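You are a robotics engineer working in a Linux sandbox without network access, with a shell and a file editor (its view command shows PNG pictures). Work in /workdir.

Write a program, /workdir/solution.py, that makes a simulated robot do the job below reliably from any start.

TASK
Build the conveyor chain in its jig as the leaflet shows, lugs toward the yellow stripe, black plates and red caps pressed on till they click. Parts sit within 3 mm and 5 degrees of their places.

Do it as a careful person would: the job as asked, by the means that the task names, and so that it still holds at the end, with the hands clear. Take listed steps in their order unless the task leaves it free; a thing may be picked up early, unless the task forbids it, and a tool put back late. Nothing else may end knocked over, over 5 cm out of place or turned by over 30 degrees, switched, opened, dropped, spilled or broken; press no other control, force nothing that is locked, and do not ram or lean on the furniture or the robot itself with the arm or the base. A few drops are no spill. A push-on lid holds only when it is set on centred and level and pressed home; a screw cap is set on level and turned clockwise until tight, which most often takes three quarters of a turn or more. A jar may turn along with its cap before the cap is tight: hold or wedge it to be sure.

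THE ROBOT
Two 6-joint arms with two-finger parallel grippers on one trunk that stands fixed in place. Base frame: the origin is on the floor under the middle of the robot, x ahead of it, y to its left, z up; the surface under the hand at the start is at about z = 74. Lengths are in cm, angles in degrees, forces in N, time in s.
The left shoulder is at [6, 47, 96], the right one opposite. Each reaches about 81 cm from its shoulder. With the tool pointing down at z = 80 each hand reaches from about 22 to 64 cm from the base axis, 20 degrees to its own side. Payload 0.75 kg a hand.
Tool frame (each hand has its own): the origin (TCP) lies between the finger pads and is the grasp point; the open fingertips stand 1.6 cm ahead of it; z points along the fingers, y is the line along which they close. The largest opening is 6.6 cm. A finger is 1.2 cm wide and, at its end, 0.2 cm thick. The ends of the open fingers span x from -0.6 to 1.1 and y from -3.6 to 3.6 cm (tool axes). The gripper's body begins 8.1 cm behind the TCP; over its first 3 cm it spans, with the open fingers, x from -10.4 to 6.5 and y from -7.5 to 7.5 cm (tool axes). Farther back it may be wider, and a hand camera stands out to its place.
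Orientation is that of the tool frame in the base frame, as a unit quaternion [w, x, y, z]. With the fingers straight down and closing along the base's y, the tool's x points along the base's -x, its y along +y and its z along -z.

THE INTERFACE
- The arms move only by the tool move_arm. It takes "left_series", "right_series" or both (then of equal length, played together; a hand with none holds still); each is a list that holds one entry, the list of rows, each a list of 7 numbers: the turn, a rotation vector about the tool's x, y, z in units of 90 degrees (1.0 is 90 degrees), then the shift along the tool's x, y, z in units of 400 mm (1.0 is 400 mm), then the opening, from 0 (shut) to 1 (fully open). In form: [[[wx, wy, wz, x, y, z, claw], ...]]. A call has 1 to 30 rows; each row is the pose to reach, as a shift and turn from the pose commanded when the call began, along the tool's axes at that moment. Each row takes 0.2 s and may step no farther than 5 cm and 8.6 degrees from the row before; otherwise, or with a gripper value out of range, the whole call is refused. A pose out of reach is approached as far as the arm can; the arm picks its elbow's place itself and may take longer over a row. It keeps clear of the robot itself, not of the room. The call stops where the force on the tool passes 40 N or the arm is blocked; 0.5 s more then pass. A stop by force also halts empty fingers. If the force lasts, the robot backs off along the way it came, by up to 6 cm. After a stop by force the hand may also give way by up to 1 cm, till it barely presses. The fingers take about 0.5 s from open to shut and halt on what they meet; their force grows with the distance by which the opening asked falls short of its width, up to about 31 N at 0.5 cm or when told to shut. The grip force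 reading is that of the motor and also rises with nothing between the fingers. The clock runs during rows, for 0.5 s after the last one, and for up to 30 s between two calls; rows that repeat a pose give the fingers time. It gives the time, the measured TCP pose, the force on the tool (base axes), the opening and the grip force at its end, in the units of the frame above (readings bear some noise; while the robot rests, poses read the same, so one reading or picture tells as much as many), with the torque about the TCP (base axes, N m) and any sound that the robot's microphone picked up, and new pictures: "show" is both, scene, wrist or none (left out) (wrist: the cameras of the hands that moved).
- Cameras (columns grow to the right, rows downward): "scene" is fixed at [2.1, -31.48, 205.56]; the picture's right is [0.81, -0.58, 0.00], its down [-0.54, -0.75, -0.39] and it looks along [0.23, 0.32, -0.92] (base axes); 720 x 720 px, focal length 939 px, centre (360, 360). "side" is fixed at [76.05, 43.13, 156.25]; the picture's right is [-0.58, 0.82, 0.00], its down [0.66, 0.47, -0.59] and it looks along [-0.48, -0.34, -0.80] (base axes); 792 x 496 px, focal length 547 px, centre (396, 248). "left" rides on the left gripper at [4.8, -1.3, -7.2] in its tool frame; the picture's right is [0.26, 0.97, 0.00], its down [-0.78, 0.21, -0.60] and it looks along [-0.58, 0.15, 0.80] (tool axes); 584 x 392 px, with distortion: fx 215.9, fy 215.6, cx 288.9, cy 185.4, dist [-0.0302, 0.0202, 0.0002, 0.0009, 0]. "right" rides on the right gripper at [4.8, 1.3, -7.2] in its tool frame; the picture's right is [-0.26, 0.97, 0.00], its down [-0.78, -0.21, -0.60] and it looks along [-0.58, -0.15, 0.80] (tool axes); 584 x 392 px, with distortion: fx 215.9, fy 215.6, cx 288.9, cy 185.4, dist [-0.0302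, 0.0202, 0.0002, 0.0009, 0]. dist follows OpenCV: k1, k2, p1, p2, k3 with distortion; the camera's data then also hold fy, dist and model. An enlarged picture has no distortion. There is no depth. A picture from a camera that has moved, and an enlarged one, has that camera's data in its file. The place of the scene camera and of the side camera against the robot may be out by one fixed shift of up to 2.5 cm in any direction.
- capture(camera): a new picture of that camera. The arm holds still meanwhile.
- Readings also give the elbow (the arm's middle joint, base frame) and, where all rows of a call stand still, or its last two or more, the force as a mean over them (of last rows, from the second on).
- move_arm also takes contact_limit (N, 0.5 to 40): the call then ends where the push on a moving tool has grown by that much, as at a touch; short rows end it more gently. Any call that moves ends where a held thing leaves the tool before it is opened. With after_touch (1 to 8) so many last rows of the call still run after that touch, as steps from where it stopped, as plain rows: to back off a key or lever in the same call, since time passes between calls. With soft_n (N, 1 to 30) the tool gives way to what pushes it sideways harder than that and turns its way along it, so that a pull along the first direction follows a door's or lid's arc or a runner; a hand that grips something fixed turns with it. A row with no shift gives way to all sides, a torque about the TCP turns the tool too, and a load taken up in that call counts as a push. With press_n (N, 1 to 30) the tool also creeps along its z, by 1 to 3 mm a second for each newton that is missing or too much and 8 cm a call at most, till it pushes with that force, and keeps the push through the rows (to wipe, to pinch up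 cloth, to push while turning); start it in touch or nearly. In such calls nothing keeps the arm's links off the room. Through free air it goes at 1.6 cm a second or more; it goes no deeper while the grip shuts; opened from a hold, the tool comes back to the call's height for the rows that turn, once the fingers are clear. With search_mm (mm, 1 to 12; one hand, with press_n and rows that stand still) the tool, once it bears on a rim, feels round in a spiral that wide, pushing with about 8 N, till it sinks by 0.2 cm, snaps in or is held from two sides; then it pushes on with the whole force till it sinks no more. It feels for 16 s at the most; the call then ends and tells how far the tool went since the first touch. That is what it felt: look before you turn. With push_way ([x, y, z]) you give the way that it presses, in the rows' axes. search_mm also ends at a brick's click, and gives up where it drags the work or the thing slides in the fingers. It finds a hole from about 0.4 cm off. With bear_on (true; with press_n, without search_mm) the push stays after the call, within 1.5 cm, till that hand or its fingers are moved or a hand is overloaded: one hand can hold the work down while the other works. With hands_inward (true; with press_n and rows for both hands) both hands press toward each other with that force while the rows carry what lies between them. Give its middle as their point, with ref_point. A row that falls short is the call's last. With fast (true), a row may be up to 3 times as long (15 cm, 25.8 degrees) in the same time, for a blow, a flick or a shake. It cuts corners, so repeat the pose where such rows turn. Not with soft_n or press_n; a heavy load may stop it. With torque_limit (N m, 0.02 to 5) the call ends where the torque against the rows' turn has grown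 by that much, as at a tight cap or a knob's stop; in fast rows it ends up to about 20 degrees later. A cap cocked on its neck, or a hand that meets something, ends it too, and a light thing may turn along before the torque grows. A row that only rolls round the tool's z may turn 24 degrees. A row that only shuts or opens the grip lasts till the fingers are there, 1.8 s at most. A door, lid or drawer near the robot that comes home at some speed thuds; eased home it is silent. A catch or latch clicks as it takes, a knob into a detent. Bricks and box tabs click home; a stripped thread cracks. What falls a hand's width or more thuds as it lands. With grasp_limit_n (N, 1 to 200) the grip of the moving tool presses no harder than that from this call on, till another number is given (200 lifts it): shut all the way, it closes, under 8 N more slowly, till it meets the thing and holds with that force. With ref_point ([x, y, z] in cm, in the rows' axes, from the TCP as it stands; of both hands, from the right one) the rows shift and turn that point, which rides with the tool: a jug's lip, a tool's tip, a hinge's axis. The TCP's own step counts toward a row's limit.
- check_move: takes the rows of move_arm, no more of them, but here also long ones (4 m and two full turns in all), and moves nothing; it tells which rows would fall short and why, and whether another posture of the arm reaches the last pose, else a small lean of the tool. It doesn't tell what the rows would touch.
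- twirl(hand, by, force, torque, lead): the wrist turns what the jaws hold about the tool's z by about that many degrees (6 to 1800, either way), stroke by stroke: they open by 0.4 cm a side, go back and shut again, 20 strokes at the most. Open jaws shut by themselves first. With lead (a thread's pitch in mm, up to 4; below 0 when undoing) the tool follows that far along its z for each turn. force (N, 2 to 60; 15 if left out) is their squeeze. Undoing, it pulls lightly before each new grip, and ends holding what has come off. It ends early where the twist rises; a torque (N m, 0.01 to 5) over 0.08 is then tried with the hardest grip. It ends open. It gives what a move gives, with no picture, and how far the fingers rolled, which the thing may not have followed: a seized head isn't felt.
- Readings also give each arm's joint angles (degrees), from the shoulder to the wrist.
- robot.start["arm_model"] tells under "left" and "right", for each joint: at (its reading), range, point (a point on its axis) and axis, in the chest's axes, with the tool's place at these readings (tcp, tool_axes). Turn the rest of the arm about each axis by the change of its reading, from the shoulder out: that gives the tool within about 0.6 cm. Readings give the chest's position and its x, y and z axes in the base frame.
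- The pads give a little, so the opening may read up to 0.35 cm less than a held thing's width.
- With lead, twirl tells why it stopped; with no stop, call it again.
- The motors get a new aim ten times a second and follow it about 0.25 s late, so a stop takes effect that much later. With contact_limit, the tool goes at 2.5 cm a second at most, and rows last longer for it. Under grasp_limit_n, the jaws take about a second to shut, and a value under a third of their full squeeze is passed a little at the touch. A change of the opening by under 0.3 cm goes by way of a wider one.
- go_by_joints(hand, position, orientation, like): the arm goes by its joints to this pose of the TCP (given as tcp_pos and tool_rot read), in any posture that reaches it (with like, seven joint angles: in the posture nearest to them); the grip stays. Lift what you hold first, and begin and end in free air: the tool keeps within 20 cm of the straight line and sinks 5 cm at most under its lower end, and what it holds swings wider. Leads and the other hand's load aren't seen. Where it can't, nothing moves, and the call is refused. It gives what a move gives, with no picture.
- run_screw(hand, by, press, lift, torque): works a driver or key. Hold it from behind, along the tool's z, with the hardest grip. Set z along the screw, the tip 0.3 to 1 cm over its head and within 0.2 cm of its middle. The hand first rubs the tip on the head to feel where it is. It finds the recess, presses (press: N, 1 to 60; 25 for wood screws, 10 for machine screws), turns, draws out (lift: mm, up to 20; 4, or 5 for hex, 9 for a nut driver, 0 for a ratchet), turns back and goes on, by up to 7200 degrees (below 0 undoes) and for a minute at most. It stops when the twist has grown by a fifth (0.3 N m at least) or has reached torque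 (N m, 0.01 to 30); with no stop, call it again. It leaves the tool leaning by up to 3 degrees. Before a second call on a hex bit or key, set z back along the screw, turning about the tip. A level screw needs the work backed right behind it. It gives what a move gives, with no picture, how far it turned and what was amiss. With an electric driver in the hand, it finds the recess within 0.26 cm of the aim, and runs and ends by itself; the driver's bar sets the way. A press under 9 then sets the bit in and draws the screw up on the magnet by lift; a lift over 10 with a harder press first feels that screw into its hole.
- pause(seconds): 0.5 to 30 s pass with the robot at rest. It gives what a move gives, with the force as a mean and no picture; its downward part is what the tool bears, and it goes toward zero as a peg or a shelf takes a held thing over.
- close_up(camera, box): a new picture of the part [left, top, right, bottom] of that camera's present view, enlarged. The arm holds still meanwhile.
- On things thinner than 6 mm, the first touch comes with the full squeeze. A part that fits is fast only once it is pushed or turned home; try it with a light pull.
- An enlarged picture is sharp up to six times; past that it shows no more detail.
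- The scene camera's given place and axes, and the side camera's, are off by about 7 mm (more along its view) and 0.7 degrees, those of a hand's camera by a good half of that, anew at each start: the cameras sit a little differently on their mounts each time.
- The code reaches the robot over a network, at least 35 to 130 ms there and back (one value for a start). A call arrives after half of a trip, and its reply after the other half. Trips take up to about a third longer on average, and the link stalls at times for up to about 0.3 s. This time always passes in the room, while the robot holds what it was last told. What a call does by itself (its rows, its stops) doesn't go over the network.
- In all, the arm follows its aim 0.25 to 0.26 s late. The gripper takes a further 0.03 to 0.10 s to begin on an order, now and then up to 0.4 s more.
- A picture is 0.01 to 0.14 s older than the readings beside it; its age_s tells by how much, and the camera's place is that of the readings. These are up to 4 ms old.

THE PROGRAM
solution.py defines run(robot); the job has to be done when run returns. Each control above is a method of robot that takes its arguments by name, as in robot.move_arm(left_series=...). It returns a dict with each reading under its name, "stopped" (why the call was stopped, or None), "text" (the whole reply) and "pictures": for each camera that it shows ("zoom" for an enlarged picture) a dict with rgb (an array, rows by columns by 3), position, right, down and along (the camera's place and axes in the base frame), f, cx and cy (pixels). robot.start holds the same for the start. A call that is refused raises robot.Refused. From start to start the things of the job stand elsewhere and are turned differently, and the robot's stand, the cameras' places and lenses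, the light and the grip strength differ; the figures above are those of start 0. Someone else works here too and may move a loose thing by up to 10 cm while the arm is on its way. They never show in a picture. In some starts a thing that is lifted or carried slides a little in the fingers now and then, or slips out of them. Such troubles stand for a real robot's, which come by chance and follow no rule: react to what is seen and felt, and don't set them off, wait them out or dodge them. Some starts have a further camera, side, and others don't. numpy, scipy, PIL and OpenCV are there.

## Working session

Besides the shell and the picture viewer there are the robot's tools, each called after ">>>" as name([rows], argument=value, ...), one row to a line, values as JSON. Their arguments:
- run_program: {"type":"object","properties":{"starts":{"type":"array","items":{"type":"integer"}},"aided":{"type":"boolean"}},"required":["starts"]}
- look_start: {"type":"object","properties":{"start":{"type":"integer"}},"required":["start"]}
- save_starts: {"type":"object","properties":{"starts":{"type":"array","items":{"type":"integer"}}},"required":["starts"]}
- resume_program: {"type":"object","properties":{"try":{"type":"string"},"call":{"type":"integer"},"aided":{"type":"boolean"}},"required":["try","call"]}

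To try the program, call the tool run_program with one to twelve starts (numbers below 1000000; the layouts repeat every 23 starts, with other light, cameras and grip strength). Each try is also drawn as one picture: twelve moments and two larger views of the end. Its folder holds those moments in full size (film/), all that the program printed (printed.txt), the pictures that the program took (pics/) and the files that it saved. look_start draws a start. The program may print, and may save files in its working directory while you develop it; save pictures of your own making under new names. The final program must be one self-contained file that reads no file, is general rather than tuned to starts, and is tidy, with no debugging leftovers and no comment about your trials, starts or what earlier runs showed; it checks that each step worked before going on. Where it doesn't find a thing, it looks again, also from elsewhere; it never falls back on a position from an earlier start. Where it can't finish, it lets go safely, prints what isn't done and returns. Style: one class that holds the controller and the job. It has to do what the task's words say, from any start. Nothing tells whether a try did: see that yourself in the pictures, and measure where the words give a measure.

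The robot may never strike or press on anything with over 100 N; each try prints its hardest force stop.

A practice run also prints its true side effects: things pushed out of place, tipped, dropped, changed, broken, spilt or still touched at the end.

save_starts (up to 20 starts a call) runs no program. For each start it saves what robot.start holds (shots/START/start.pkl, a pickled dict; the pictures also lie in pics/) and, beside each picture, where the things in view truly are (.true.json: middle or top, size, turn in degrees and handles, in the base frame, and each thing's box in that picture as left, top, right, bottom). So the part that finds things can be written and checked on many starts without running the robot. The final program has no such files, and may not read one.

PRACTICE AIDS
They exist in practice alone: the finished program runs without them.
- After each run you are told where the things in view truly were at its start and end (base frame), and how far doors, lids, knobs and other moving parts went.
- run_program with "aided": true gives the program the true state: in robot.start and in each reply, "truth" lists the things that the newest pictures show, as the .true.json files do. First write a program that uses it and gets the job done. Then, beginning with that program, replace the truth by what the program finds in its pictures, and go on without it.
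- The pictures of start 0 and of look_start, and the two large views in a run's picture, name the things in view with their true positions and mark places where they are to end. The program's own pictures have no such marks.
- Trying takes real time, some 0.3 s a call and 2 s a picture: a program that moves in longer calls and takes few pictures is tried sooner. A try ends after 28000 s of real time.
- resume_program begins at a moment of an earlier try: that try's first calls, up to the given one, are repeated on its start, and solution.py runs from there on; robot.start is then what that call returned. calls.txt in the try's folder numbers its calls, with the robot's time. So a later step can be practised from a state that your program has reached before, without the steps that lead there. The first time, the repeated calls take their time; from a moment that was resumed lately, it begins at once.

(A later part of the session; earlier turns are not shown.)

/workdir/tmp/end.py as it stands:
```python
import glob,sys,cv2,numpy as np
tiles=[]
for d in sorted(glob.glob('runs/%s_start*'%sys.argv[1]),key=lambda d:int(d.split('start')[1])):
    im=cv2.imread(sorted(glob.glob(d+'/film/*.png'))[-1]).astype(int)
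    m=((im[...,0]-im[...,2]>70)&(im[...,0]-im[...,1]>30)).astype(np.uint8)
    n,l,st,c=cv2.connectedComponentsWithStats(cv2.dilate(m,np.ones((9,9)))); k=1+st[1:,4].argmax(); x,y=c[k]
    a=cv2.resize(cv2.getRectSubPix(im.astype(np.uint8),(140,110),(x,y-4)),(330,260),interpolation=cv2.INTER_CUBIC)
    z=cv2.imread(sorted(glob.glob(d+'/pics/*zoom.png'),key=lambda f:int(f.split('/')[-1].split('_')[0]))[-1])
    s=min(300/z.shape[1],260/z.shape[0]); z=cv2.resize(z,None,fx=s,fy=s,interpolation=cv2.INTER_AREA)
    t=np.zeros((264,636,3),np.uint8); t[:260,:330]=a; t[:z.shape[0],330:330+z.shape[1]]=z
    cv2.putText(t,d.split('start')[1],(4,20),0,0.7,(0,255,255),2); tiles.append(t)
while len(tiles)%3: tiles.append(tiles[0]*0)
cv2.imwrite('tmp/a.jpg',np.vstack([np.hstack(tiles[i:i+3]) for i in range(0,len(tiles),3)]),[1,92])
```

>>> run_program(starts=[340,341,342,343,344,345,346,347,348,360,363])

```text
start 340: the program ran to its end; ended at 1254 s after 821 calls; force stops 0; side effects: none; picture: runs/044_start340/film.png
truly, at the start (base frame, cm): pin link middle [53.7, 16.8, 76.1], turned -67.0 degrees; lug plate middle [59.7, -21.2, 75.0], turned 82.0 degrees; pin link middle [54.5, 7.0, 76.1], turned 107.0 degrees; lug plate middle [36.3, -16.0, 75.2], turned -94.0 degrees; bush link middle [27.5, 50.1, 75.2], turned -115.0 degrees; bush link middle [25.6, 28.7, 75.2], turned -106.0 degrees; bush link middle [24.8, 39.9, 75.2], turned -59.0 degrees; white chain roller middle [28.5, 17.2, 74.8], turned 37.0 degrees; white chain roller middle [38.1, -29.1, 74.8], turned 134.0 degrees; white chain roller middle [28.0, -15.8, 74.8], turned 5.0 degrees; white chain roller middle [52.7, 26.4, 74.8], turned 92.0 degrees; white chain roller middle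 [35.1, 22.0, 74.8], turned -13.0 degrees; white chain roller middle [34.6, 11.8, 74.8], turned -83.0 degrees; red pin cap middle [24.4, 6.3, 74.6], turned 83.0 degrees; red pin cap middle [52.8, -8.9, 74.6], turned -63.0 degrees; red pin cap middle [48.4, -8.0, 74.6], turned -48.0 degrees
truly, at the end (base frame, cm): pin link middle [42.2, 14.7, 77.7], turned -90.0 degrees; lug plate middle [42.7, 14.7, 79.4], turned -90.0 degrees; pin link middle [42.2, 4.6, 77.7], turned 90.0 degrees; lug plate middle [42.7, 4.6, 79.4], turned -90.0 degrees; bush link middle [42.2, 19.8, 77.2], turned -90.0 degrees; bush link middle [42.2, -0.5, 77.2], turned 90.0 degrees; bush link middle [42.2, 9.6, 77.2], turned 90.0 degrees; white chain roller middle [42.2, 12.2, 77.2], turned -95.0 degrees; white chain roller middle [42.2, -3.1, 77.2], turned -61.0 degrees; white chain roller middle [42.2, 2.0, 77.2], turned -126.0 degrees; white chain roller middle [42.2, 22.4, 77.2], turned -158.0 degrees; white chain roller middle [42.2, 17.3, 77.2], turned -125.0 degrees; white chain roller middle [42.1, 7.1, 77.2], turned 4.0 degrees; red pin cap middle [42.2, 17.3, 79.5], turned 132.0 degrees; red pin cap middle [42.2, 2.0, 79.5], turned -55.0 degrees; red pin cap middle [42.2, 7.1, 79.5], turned -102.0 degrees
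Recovering: the roller was not made out in the fingers.
Recovering: the black plate was not made out in the fingers.

start 341: the program ran to its end; ended at 1366 s after 901 calls; force stops 0; side effects: none; picture: runs/044_start341/film.png
truly, at the start (base frame, cm): pin link middle [29.7, 25.8, 76.1], turned -126.0 degrees; lug plate middle [54.3, -24.2, 76.4], turned -89.0 degrees; pin link middle [33.8, -1.7, 76.1], turned 120.0 degrees; lug plate middle [61.8, -24.1, 76.4], turned -92.0 degrees; bush link middle [37.0, 41.7, 75.2], turned -94.0 degrees; bush link middle [37.0, 24.0, 75.2], turned -97.0 degrees; bush link middle [28.2, 35.3, 75.2], turned -86.0 degrees; white chain roller middle [42.3, -19.2, 74.8], turned 88.0 degrees; white chain roller middle [57.4, 10.8, 74.8], turned 105.0 degrees; white chain roller middle [27.0, -9.1, 74.8], turned -58.0 degrees; white chain roller middle [55.6, -6.4, 74.8], turned 67.0 degrees; white chain roller middle [34.7, 11.4, 74.8], turned 171.0 degrees; white chain roller middle [39.1, -31.1, 74.8], turned 46.0 degrees; red pin cap middle [29.0, 8.1, 74.6], turned -153.0 degrees; red pin cap middle [28.1, 1.4, 74.6], turned 86.0 degrees; red pin cap middle [35.8, -22.0, 74.6], turned 82.0 degrees
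truly, at the end (base frame, cm): pin link middle [47.2, 9.8, 77.7], turned 90.0 degrees; lug plate middle [47.7, 9.7, 79.4], turned -90.0 degrees; pin link middle [47.2, -0.4, 77.7], turned -90.0 degrees; lug plate middle [47.7, -0.4, 79.4], turned -90.0 degrees; bush link middle [47.2, 14.8, 77.2], turned 90.0 degrees; bush link middle [47.2, -5.5, 77.2], turned 90.0 degrees; bush link middle [47.2, 4.7, 77.2], turned 90.0 degrees; white chain roller middle [47.2, 2.1, 77.2], turned 179.0 degrees; white chain roller middle [47.2, 12.3, 77.2], turned 54.0 degrees; white chain roller middle [47.2, 7.2, 77.2], turned -30.0 degrees; white chain roller middle [47.2, -8.0, 77.2], turned 34.0 degrees; white chain roller middle [47.2, 17.3, 77.2], turned -38.0 degrees; white chain roller middle [47.2, -3.0, 77.2], turned -48.0 degrees; red pin cap middle [47.2, 12.3, 79.5], turned 41.0 degrees; red pin cap middle [47.2, 7.2, 79.5], turned 136.0 degrees; red pin cap middle [47.2, 2.1, 79.5], turned 169.0 degrees

start 342: the program ran to its end; ended at 1392 s after 923 calls; force stops 0; side effects: none; picture: runs/044_start342/film.png
truly, at the start (base frame, cm): pin link middle [33.8, 9.1, 76.1], turned -128.0 degrees; lug plate middle [55.8, -10.1, 75.0], turned 43.0 degrees; pin link middle [56.1, 23.8, 76.1], turned 169.0 degrees; lug plate middle [53.7, -23.4, 75.4], turned 158.0 degrees; bush link middle [31.2, 45.2, 75.2], turned -58.0 degrees; bush link middle [36.5, 24.8, 75.2], turned -124.0 degrees; bush link middle [39.7, 34.3, 75.2], turned -71.0 degrees; white chain roller middle [42.4, -37.7, 74.8], turned -142.0 degrees; white chain roller middle [55.9, 0.5, 74.8], turned -16.0 degrees; white chain roller middle [35.2, -29.3, 74.8],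 turned -105.0 degrees; white chain roller middle [57.3, 12.7, 74.8], turned -47.0 degrees; white chain roller middle [34.5, 1.7, 74.8], turned -119.0 degrees; white chain roller middle [40.4, 8.9, 74.8], turned 76.0 degrees; red pin cap middle [30.9, -14.5, 74.6], turned -1.0 degrees; red pin cap middle [61.9, -27.2, 74.6], turned 107.0 degrees; red pin cap middle [39.7, -4.0, 74.6], turned -22.0 degrees
truly, at the end (base frame, cm): pin link middle [47.2, -0.4, 77.7], turned -90.0 degrees; lug plate middle [47.7, -0.4, 79.4], turned -90.0 degrees; pin link middle [47.2, 9.8, 77.7], turned -90.0 degrees; lug plate middle [47.7, 9.7, 79.4], turned -90.0 degrees; bush link middle [47.2, 14.8, 77.2], turned 90.0 degrees; bush link middle [47.2, 4.7, 77.2], turned 90.0 degrees; bush link middle [47.2, -5.5, 77.2], turned 90.0 degrees; white chain roller middle [47.2, -3.0, 77.2], turned 8.0 degrees; white chain roller middle [47.2, -8.0, 77.2], turned 15.0 degrees; white chain roller middle [47.1, 2.1, 77.2], turned 6.0 degrees; white chain roller middle [47.2, 7.2, 77.2], turned -56.0 degrees; white chain roller middle [47.2, 12.3, 77.2], turned -87.0 degrees; white chain roller middle [47.2, 17.4, 77.2], turned 174.0 degrees; red pin cap middle [47.2, 7.2, 79.5], turned 70.0 degrees; red pin cap middle [47.2, -3.0, 79.5], turned 144.0 degrees; red pin cap middle [47.2, 12.3, 79.5], turned -31.0 degrees
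Recovering: stopped in row 20 (left hand): the held thing left the tool; the commanded pose is now the measured one.

start 343: the program ran to its end; ended at 1182 s after 811 calls; force stops 0; side effects: none; picture: runs/044_start343/film.png
truly, at the start (base frame, cm): pin link middle [49.2, -4.8, 76.1], turned -165.0 degrees; lug plate middle [39.3, -17.9, 76.4], turned -91.0 degrees; pin link middle [24.1, 14.2, 76.1], turned -74.0 degrees; lug plate middle [52.2, -18.0, 75.3], turned -123.0 degrees; bush link middle [28.5, 50.4, 75.2], turned -80.0 degrees; bush link middle [31.6, 33.6, 75.2], turned -106.0 degrees; bush link middle [25.1, 39.1, 75.2], turned -91.0 degrees; white chain roller middle [24.1, 25.1, 74.8], turned -130.0 degrees; white chain roller middle [31.4, -27.3, 74.8], turned 160.0 degrees; white chain roller middle [30.4, -5.2, 74.8], turned -54.0 degrees; white chain roller middle [50.6, 15.7, 74.8], turned 176.0 degrees; white chain roller middle [28.6, -17.7, 74.8], turned -93.0 degrees; white chain roller middle [49.0, -32.8, 74.8], turned -140.0 degrees; red pin cap middle [45.0, -26.1, 74.6], turned -134.0 degrees; red pin cap middle [22.9, 2.2, 74.6], turned -43.0 degrees; red pin cap middle [31.9, -22.2, 74.6], turned -89.0 degrees
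truly, at the end (base frame, cm): pin link middle [42.2, 4.6, 77.7], turned 91.0 degrees; lug plate middle [42.7, 14.7, 79.4], turned -90.0 degrees; pin link middle [42.2, 14.8, 77.7], turned 90.0 degrees; lug plate middle [42.7, 4.6, 79.4], turned -89.0 degrees; bush link middle [42.2, 19.8, 77.2], turned -90.0 degrees; bush link middle [42.2, 9.7, 77.2], turned 90.0 degrees; bush link middle [42.2, -0.5, 77.2], turned 90.0 degrees; white chain roller middle [42.2, 22.3, 77.2], turned 159.0 degrees; white chain roller middle [42.2, 2.0, 77.2], turned -51.0 degrees; white chain roller middle [42.1, 12.2, 77.2], turned -65.0 degrees; white chain roller middle [42.2, 17.3, 77.2], turned -114.0 degrees; white chain roller middle [42.2, 7.1, 77.2], turned 179.0 degrees; white chain roller middle [42.2, -3.0, 77.2], turned -172.0 degrees; red pin cap middle [42.2, 2.1, 79.5], turned -25.0 degrees; red pin cap middle [42.2, 12.2, 79.5], turned 87.0 degrees; red pin cap middle [42.2, 7.1, 79.5], turned 0.0 degrees
Recovering: the bush link slipped out of the fingers.

start 344: the program ran to its end; ended at 1248 s after 782 calls; force stops 0; side effects: none; picture: runs/044_start344/film.png
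truly, at the start (base frame, cm): pin link middle [45.1, 45.4, 76.1], turned -132.0 degrees; lug plate middle [38.7, -26.7, 75.0], turned -75.0 degrees; pin link middle [34.5, -8.9, 76.1], turned -172.0 degrees; lug plate middle [54.7, -24.4, 76.4], turned -93.0 degrees; bush link middle [35.4, 45.7, 75.2], turned -86.0 degrees; bush link middle [36.5, 24.2, 75.2], turned -66.0 degrees; bush link middle [29.3, 33.8, 75.2], turned -75.0 degrees; white chain roller middle [58.6, 7.1, 74.8], turned 79.0 degrees; white chain roller middle [53.8, -10.7, 74.8], turned -141.0 degrees; white chain roller middle [55.7, -1.2, 74.8], turned -67.0 degrees; white chain roller middle [32.1, -27.4, 74.8], turned 80.0 degrees; white chain roller middle [35.5, 12.9, 74.8], turned 17.0 degrees; white chain roller middle [50.3, -33.6, 74.8], turned 12.0 degrees; red pin cap middle [62.7, -19.5, 74.6], turned 109.0 degrees; red pin cap middle [30.6, 13.5, 74.6], turned -45.0 degrees; red pin cap middle [56.3, -15.4, 74.6], turned -115.0 degrees
truly, at the end (base frame, cm): pin link middle [47.2, 9.7, 77.7], turned 90.0 degrees; lug plate middle [47.7, 9.7, 79.4], turned -90.0 degrees; pin link middle [47.2, -0.4, 77.7], turned -90.0 degrees; lug plate middle [47.7, -0.4, 79.4], turned -90.0 degrees; bush link middle [47.2, 14.8, 77.2], turned 90.0 degrees; bush link middle [47.2, -5.5, 77.2], turned 91.0 degrees; bush link middle [47.2, 4.6, 77.2], turned 90.0 degrees; white chain roller middle [47.2, 12.3, 77.2], turned 128.0 degrees; white chain roller middle [47.3, 7.2, 77.2], turned -92.0 degrees; white chain roller middle [47.2, -8.0, 77.2], turned -38.0 degrees; white chain roller middle [47.2, 2.1, 77.2], turned -71.0 degrees; white chain roller middle [47.2, 17.3, 77.2],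 turned -75.0 degrees; white chain roller middle [47.2, -3.0, 77.2], turned 121.0 degrees; red pin cap middle [47.2, 2.1, 79.5], turned 117.0 degrees; red pin cap middle [47.2, 12.3, 79.5], turned 75.0 degrees; red pin cap middle [47.2, 7.2, 79.5], turned -146.0 degrees

start 345: the program ran to its end; ended at 1204 s after 865 calls; force stops 0; side effects: none; picture: runs/044_start345/film.png
truly, at the start (base frame, cm): pin link middle [53.6, 12.6, 76.1], turned -33.0 degrees; lug plate middle [35.9, -24.3, 76.4], turned -100.0 degrees; pin link middle [25.2, 14.3, 76.1], turned 56.0 degrees; lug plate middle [43.3, -25.7, 76.4], turned -103.0 degrees; bush link middle [31.3, 41.1, 75.2], turned -93.0 degrees; bush link middle [30.5, 30.4, 75.2], turned -94.0 degrees; bush link middle [24.2, 38.0, 75.2], turned -80.0 degrees; white chain roller middle [34.1, -13.8, 74.8], turned -100.0 degrees; white chain roller middle [49.0, 19.2, 74.8], turned -102.0 degrees; white chain roller middle [30.9, -8.3, 74.8], turned 50.0 degrees; white chain roller middle [35.5, 17.4, 74.8], turned 45.0 degrees; white chain roller middle [52.6, -28.6, 74.8], turned -93.0 degrees; white chain roller middle [26.2, -2.1, 74.8], turned 130.0 degrees; red pin cap middle [30.3, 5.8, 74.6], turned -44.0 degrees; red pin cap middle [53.8, -23.6, 74.6], turned -129.0 degrees; red pin cap middle [24.8, -36.3, 74.6], turned -121.0 degrees
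truly, at the end (base frame, cm): pin link middle [42.2, -0.4, 77.7], turned 90.0 degrees; lug plate middle [42.7, -0.4, 79.4], turned -90.0 degrees; pin link middle [42.2, 9.7, 77.7], turned -90.0 degrees; lug plate middle [42.7, 9.7, 79.4], turned -90.0 degrees; bush link middle [42.2, -5.5, 77.2], turned 90.0 degrees; bush link middle [42.2, 14.8, 77.2], turned 90.0 degrees; bush link middle [42.2, 4.6, 77.2], turned 90.0 degrees; white chain roller middle [42.2, -3.0, 77.2], turned 169.0 degrees; white chain roller middle [42.2, 12.2, 77.2], turned -114.0 degrees; white chain roller middle [42.2, 2.1, 77.2], turned 120.0 degrees; white chain roller middle [42.2, 17.3, 77.2], turned -105.0 degrees; white chain roller middle [42.2, -8.1, 77.2], turned -63.0 degrees; white chain roller middle [42.2, 7.2, 77.2], turned -141.0 degrees; red pin cap middle [42.2, 12.3, 79.5], turned 65.0 degrees; red pin cap middle [42.2, 2.1, 79.5], turned -143.0 degrees; red pin cap middle [42.2, -3.0, 79.5], turned 129.0 degrees
Recovering: the fingers missed the bush link.
Recovering: the black plate slipped out of the fingers.

start 346: the program ran to its end; ended at 1301 s after 856 calls; force stops 0; side effects: none; picture: runs/044_start346/film.png
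truly, at the start (base frame, cm): pin link middle [54.2, 48.1, 76.1], turned 52.0 degrees; lug plate middle [56.7, -36.7, 75.0], turned -166.0 degrees; pin link middle [53.7, -7.2, 76.1], turned -32.0 degrees; lug plate middle [38.7, -13.7, 75.0], turned 146.0 degrees; bush link middle [44.4, 47.1, 75.2], turned -72.0 degrees; bush link middle [35.9, 25.3, 75.2], turned -114.0 degrees; bush link middle [36.4, 40.8, 75.2], turned -76.0 degrees; white chain roller middle [58.4, 0.6, 74.8], turned 180.0 degrees; white chain roller middle [45.6, 26.4, 74.8], turned -147.0 degrees; white chain roller middle [28.1, 15.2, 74.8], turned 102.0 degrees; white chain roller middle [37.7, -1.6, 74.8], turned 29.0 degrees; white chain roller middle [56.9, 18.4, 74.8], turned 141.0 degrees; white chain roller middle [56.3, 12.2, 74.8], turned -169.0 degrees; red pin cap middle [51.9, -15.6, 74.6], turned 143.0 degrees; red pin cap middle [47.4, -33.6, 74.6], turned -42.0 degrees; red pin cap middle [35.0, 11.2, 74.6], turned 5.0 degrees
truly, at the end (base frame, cm): pin link middle [47.2, 9.7, 77.7], turned 90.0 degrees; lug plate middle [47.7, -0.4, 79.4], turned -90.0 degrees; pin link middle [47.2, -0.4, 77.7], turned -90.0 degrees; lug plate middle [47.7, 9.7, 79.4], turned -90.0 degrees; bush link middle [47.2, 14.8, 77.2], turned 90.0 degrees; bush link middle [47.2, -5.5, 77.2], turned 90.0 degrees; bush link middle [47.2, 4.6, 77.2], turned 90.0 degrees; white chain roller middle [47.2, -8.1, 77.2], turned -167.0 degrees; white chain roller middle [47.2, 17.4, 77.2], turned 90.0 degrees; white chain roller middle [47.2, 12.3, 77.2], turned -105.0 degrees; white chain roller middle [47.2, -3.0, 77.2], turned 39.0 degrees; white chain roller middle [47.2, 7.2, 77.2], turned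 113.0 degrees; white chain roller middle [47.2, 2.1, 77.2], turned -179.0 degrees; red pin cap middle [47.2, 7.2, 79.5], turned 119.0 degrees; red pin cap middle [47.2, -3.0, 79.5], turned 111.0 degrees; red pin cap middle [47.2, 12.3, 79.5], turned 18.0 degrees

start 347: the program ran to its end; ended at 1166 s after 805 calls; force stops 0; side effects: none; picture: runs/044_start347/film.png
truly, at the start (base frame, cm): pin link middle [54.3, 5.6, 76.1], turned -150.0 degrees; lug plate middle [46.2, -18.5, 75.4], turned 32.0 degrees; pin link middle [34.6, 13.9, 76.1], turned -75.0 degrees; lug plate middle [30.4, -9.3, 75.0], turned 2.0 degrees; bush link middle [36.1, 49.2, 75.2], turned -91.0 degrees; bush link middle [35.4, 39.5, 75.2], turned -122.0 degrees; bush link middle [28.2, 46.8, 75.2], turned -67.0 degrees; white chain roller middle [35.8, 1.1, 74.8], turned 161.0 degrees; white chain roller middle [26.1, 13.8, 74.8], turned -144.0 degrees; white chain roller middle [32.9, -25.6, 74.8], turned 37.0 degrees; white chain roller middle [23.8, 26.1, 74.8], turned -81.0 degrees; white chain roller middle [26.1, 19.4, 74.8], turned 144.0 degrees; white chain roller middle [62.0, -23.4, 74.8], turned 86.0 degrees; red pin cap middle [40.5, -30.3, 74.6], turned 157.0 degrees; red pin cap middle [26.0, -0.3, 74.6], turned -45.0 degrees; red pin cap middle [50.4, 0.1, 74.6], turned -152.0 degrees
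truly, at the end (base frame, cm): pin link middle [42.2, 4.6, 77.7], turned -90.0 degrees; lug plate middle [42.7, 4.6, 79.4], turned -89.0 degrees; pin link middle [42.2, 14.7, 77.7], turned 90.0 degrees; lug plate middle [42.7, 14.7, 79.4], turned -90.0 degrees; bush link middle [42.2, 19.8, 77.2], turned -90.0 degrees; bush link middle [42.2, -0.5, 77.2], turned 90.0 degrees; bush link middle [42.2, 9.7, 77.2], turned 90.0 degrees; white chain roller middle [42.2, 7.2, 77.2], turned 150.0 degrees; white chain roller middle [42.2, 12.2, 77.2], turned -14.0 degrees; white chain roller middle [42.2, 2.0, 77.2], turned -136.0 degrees; white chain roller middle [42.2, 17.3, 77.2], turned -15.0 degrees; white chain roller middle [42.2, 22.4, 77.2], turned -166.0 degrees; white chain roller middle [42.2, -3.1, 77.2], turned 116.0 degrees; red pin cap middle [42.2, 2.0, 79.5], turned -14.0 degrees; red pin cap middle [42.2, 17.3, 79.5], turned -16.0 degrees; red pin cap middle [42.2, 12.2, 79.5], turned -80.0 degrees
Recovering: the pin link was lost from sight.

start 348: the program ran to its end; ended at 1108 s after 795 calls; force stops 0; side effects: none; picture: runs/044_start348/film.png
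truly, at the start (base frame, cm): pin link middle [56.7, 9.9, 76.1], turned -137.0 degrees; lug plate middle [72.3, -22.3, 75.0], turned -66.0 degrees; pin link middle [31.2, -21.0, 76.1], turned 85.0 degrees; lug plate middle [55.6, -26.5, 76.4], turned -86.0 degrees; bush link middle [36.3, 45.7, 75.2], turned -103.0 degrees; bush link middle [38.6, 32.8, 75.2], turned -81.0 degrees; bush link middle [30.6, 30.6, 75.2], turned -56.0 degrees; white chain roller middle [35.1, 10.5, 74.8], turned 49.0 degrees; white chain roller middle [39.8, -0.5, 74.8], turned 117.0 degrees; white chain roller middle [32.0, -1.3, 74.8], turned -8.0 degrees; white chain roller middle [57.6, 20.2, 74.8], turned 44.0 degrees; white chain roller middle [39.8, -19.3, 74.8], turned 74.0 degrees; white chain roller middle [29.2, 8.8, 74.8], turned 174.0 degrees; red pin cap middle [37.8, -30.7, 74.6], turned -89.0 degrees; red pin cap middle [31.8, -5.7, 74.6], turned 72.0 degrees; red pin cap middle [43.8, -39.7, 74.6], turned 108.0 degrees
truly, at the end (base frame, cm): pin link middle [47.2, 9.7, 77.7], turned -90.0 degrees; lug plate middle [47.7, -0.4, 79.4], turned -90.0 degrees; pin link middle [47.2, -0.4, 77.7], turned -90.0 degrees; lug plate middle [47.7, 9.7, 79.4], turned -90.0 degrees; bush link middle [47.2, 14.8, 77.2], turned 90.0 degrees; bush link middle [47.2, 4.6, 77.2], turned 90.0 degrees; bush link middle [47.2, -5.5, 77.2], turned 90.0 degrees; white chain roller middle [47.2, 17.4, 77.2], turned 59.0 degrees; white chain roller middle [47.2, -3.0, 77.2], turned 107.0 degrees; white chain roller middle [47.2, 2.1, 77.2], turned 24.0 degrees; white chain roller middle [47.2, 7.2, 77.2], turned 15.0 degrees; white chain roller middle [47.2, -8.1, 77.2], turned -34.0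 degrees; white chain roller middle [47.2, 12.3, 77.2], turned -75.0 degrees; red pin cap middle [47.2, 2.1, 79.5], turned 56.0 degrees; red pin cap middle [47.2, 12.3, 79.5], turned 82.0 degrees; red pin cap middle [47.2, -3.0, 79.5], turned -21.0 degrees

start 360: the program ran to its end; ended at 1249 s after 843 calls; force stops 0; side effects: none; picture: runs/044_start360/film.png
truly, at the start (base frame, cm): pin link middle [62.8, 44.2, 76.1], turned 95.0 degrees; lug plate middle [44.6, -21.7, 75.2], turned -107.0 degrees; pin link middle [60.6, 4.1, 76.1], turned -73.0 degrees; lug plate middle [49.1, -36.1, 75.2], turned 56.0 degrees; bush link middle [40.7, 45.2, 75.2], turned -105.0 degrees; bush link middle [36.5, 35.8, 75.2], turned -112.0 degrees; bush link middle [30.3, 31.0, 75.2], turned -76.0 degrees; white chain roller middle [32.8, 6.2, 74.8], turned 3.0 degrees; white chain roller middle [30.2, 10.9, 74.8], turned 87.0 degrees; white chain roller middle [33.3, -33.3, 74.8], turned -54.0 degrees; white chain roller middle [54.6, 16.6, 74.8], turned 50.0 degrees; white chain roller middle [38.0, 8.5, 74.8], turned 152.0 degrees; white chain roller middle [34.7, 18.8, 74.8], turned -81.0 degrees; red pin cap middle [40.1, 2.2, 74.6], turned 95.0 degrees; red pin cap middle [60.7, -7.4, 74.6], turned 57.0 degrees; red pin cap middle [33.1, -8.2, 74.6], turned 123.0 degrees
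truly, at the end (base frame, cm): pin link middle [47.2, 9.8, 77.7], turned 90.0 degrees; lug plate middle [47.7, 9.7, 79.4], turned -90.0 degrees; pin link middle [47.2, -0.4, 77.7], turned 90.0 degrees; lug plate middle [47.7, -0.4, 79.4], turned -90.0 degrees; bush link middle [47.2, 14.8, 77.2], turned 90.0 degrees; bush link middle [47.2, 4.7, 77.2], turned 90.0 degrees; bush link middle [47.2, -5.5, 77.2], turned 90.0 degrees; white chain roller middle [47.2, -3.0, 77.2], turned 0.0 degrees; white chain roller middle [47.2, 12.3, 77.2], turned -135.0 degrees; white chain roller middle [47.2, -8.0, 77.2], turned 161.0 degrees; white chain roller middle [47.1, 7.2, 77.2], turned 24.0 degrees; white chain roller middle [47.1, 2.1, 77.2], turned 86.0 degrees; white chain roller middle [47.2, 17.4, 77.2], turned 60.0 degrees; red pin cap middle [47.2, 12.3, 79.5], turned 113.0 degrees; red pin cap middle [47.2, -3.0, 79.5], turned 31.0 degrees; red pin cap middle [47.2, 7.2, 79.5], turned 138.0 degrees

start 363: the program ran to its end; ended at 1228 s after 881 calls; force stops 0; side effects: none; picture: runs/044_start363/film.png
truly, at the start (base frame, cm): pin link middle [53.7, 16.8, 76.1], turned -67.0 degrees; lug plate middle [59.7, -21.2, 75.0], turned 82.0 degrees; pin link middle [54.5, 7.0, 76.1], turned 107.0 degrees; lug plate middle [36.3, -16.0, 75.2], turned -94.0 degrees; bush link middle [27.5, 50.1, 75.2], turned -115.0 degrees; bush link middle [25.7, 28.7, 75.2], turned -106.0 degrees; bush link middle [24.8, 39.9, 75.2], turned -59.0 degrees; white chain roller middle [28.5, 17.2, 74.8], turned 37.0 degrees; white chain roller middle [38.1, -29.1, 74.8], turned 134.0 degrees; white chain roller middle [28.0, -15.8, 74.8], turned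 5.0 degrees; white chain roller middle [52.7, 26.3, 74.8], turned 92.0 degrees; white chain roller middle [35.1, 22.0, 74.8], turned -13.0 degrees; white chain roller middle [34.6, 11.8, 74.8], turned -83.0 degrees; red pin cap middle [24.4, 6.3, 74.6], turned 83.0 degrees; red pin cap middle [52.8, -8.9, 74.6], turned -63.0 degrees; red pin cap middle [48.4, -8.1, 74.6], turned -48.0 degrees
truly, at the end (base frame, cm): pin link middle [42.2, 14.7, 77.7], turned -90.0 degrees; lug plate middle [42.7, 4.6, 79.4], turned -90.0 degrees; pin link middle [42.2, 4.6, 77.7], turned 90.0 degrees; lug plate middle [42.7, 14.7, 79.4], turned -90.0 degrees; bush link middle [42.2, 19.8, 77.2], turned -90.0 degrees; bush link middle [42.2, -0.5, 77.2], turned 90.0 degrees; bush link middle [42.2, 9.6, 77.2], turned 90.0 degrees; white chain roller middle [42.2, 12.2, 77.2], turned -93.0 degrees; white chain roller middle [42.2, -3.1, 77.2], turned 22.0 degrees; white chain roller middle [42.2, 2.0, 77.2], turned -147.0 degrees; white chain roller middle [42.2, 22.4, 77.2], turned -119.0 degrees; white chain roller middle [42.2, 17.3, 77.2], turned -164.0 degrees; white chain roller middle [42.2, 7.1, 77.2], turned 4.0 degrees; red pin cap middle [42.2, 17.3, 79.5], turned 126.0 degrees; red pin cap middle [42.2, 2.0, 79.5], turned -55.0 degrees; red pin cap middle [42.2, 7.1, 79.5], turned -102.0 degrees
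```

```bash
cd /workdir; cp solution.py keep/final044.py; cmp solution.py runs/044_start363/solution.py && echo "tested file = solution.py"; grep -n -E "dbg|open\(|truth|imwrite|pickle" solution.py; timeout 40 python3 tmp/end.py 044
```

```text
tested file = solution.py
```

View /workdir/tmp/a.jpg

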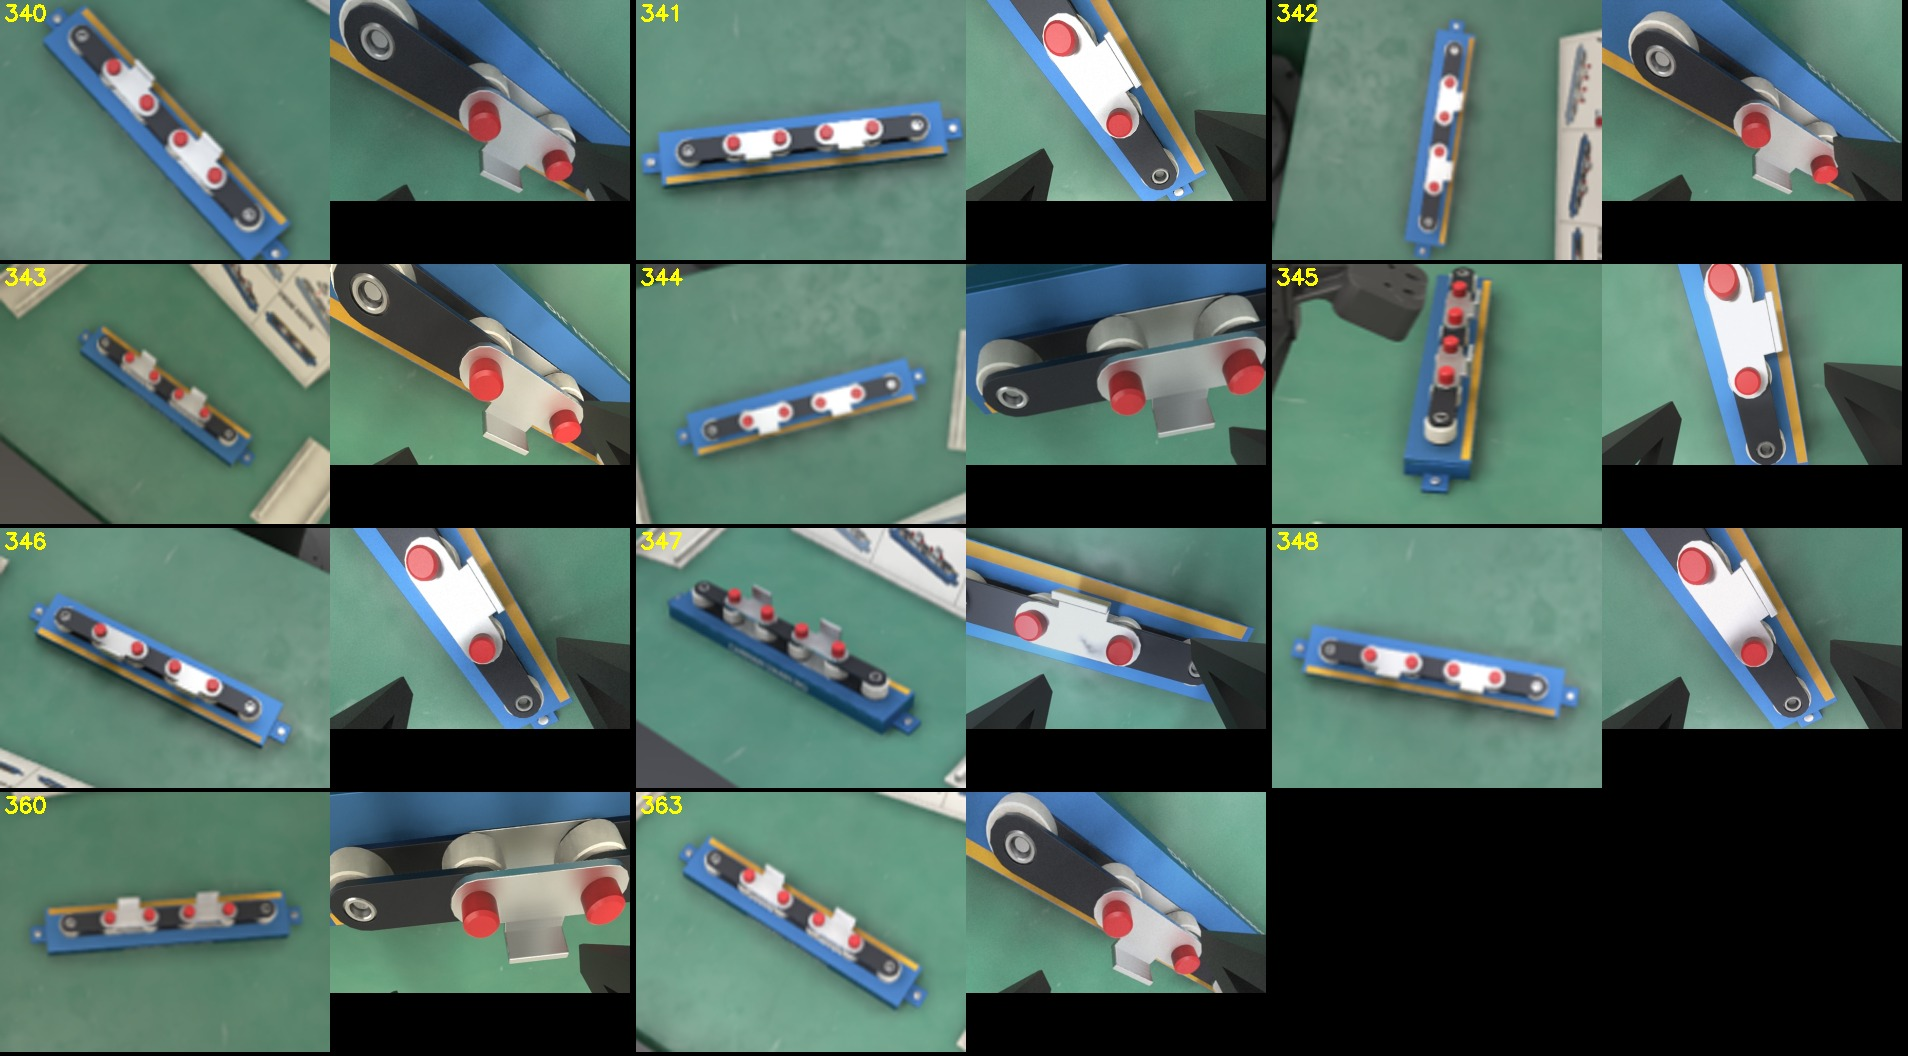

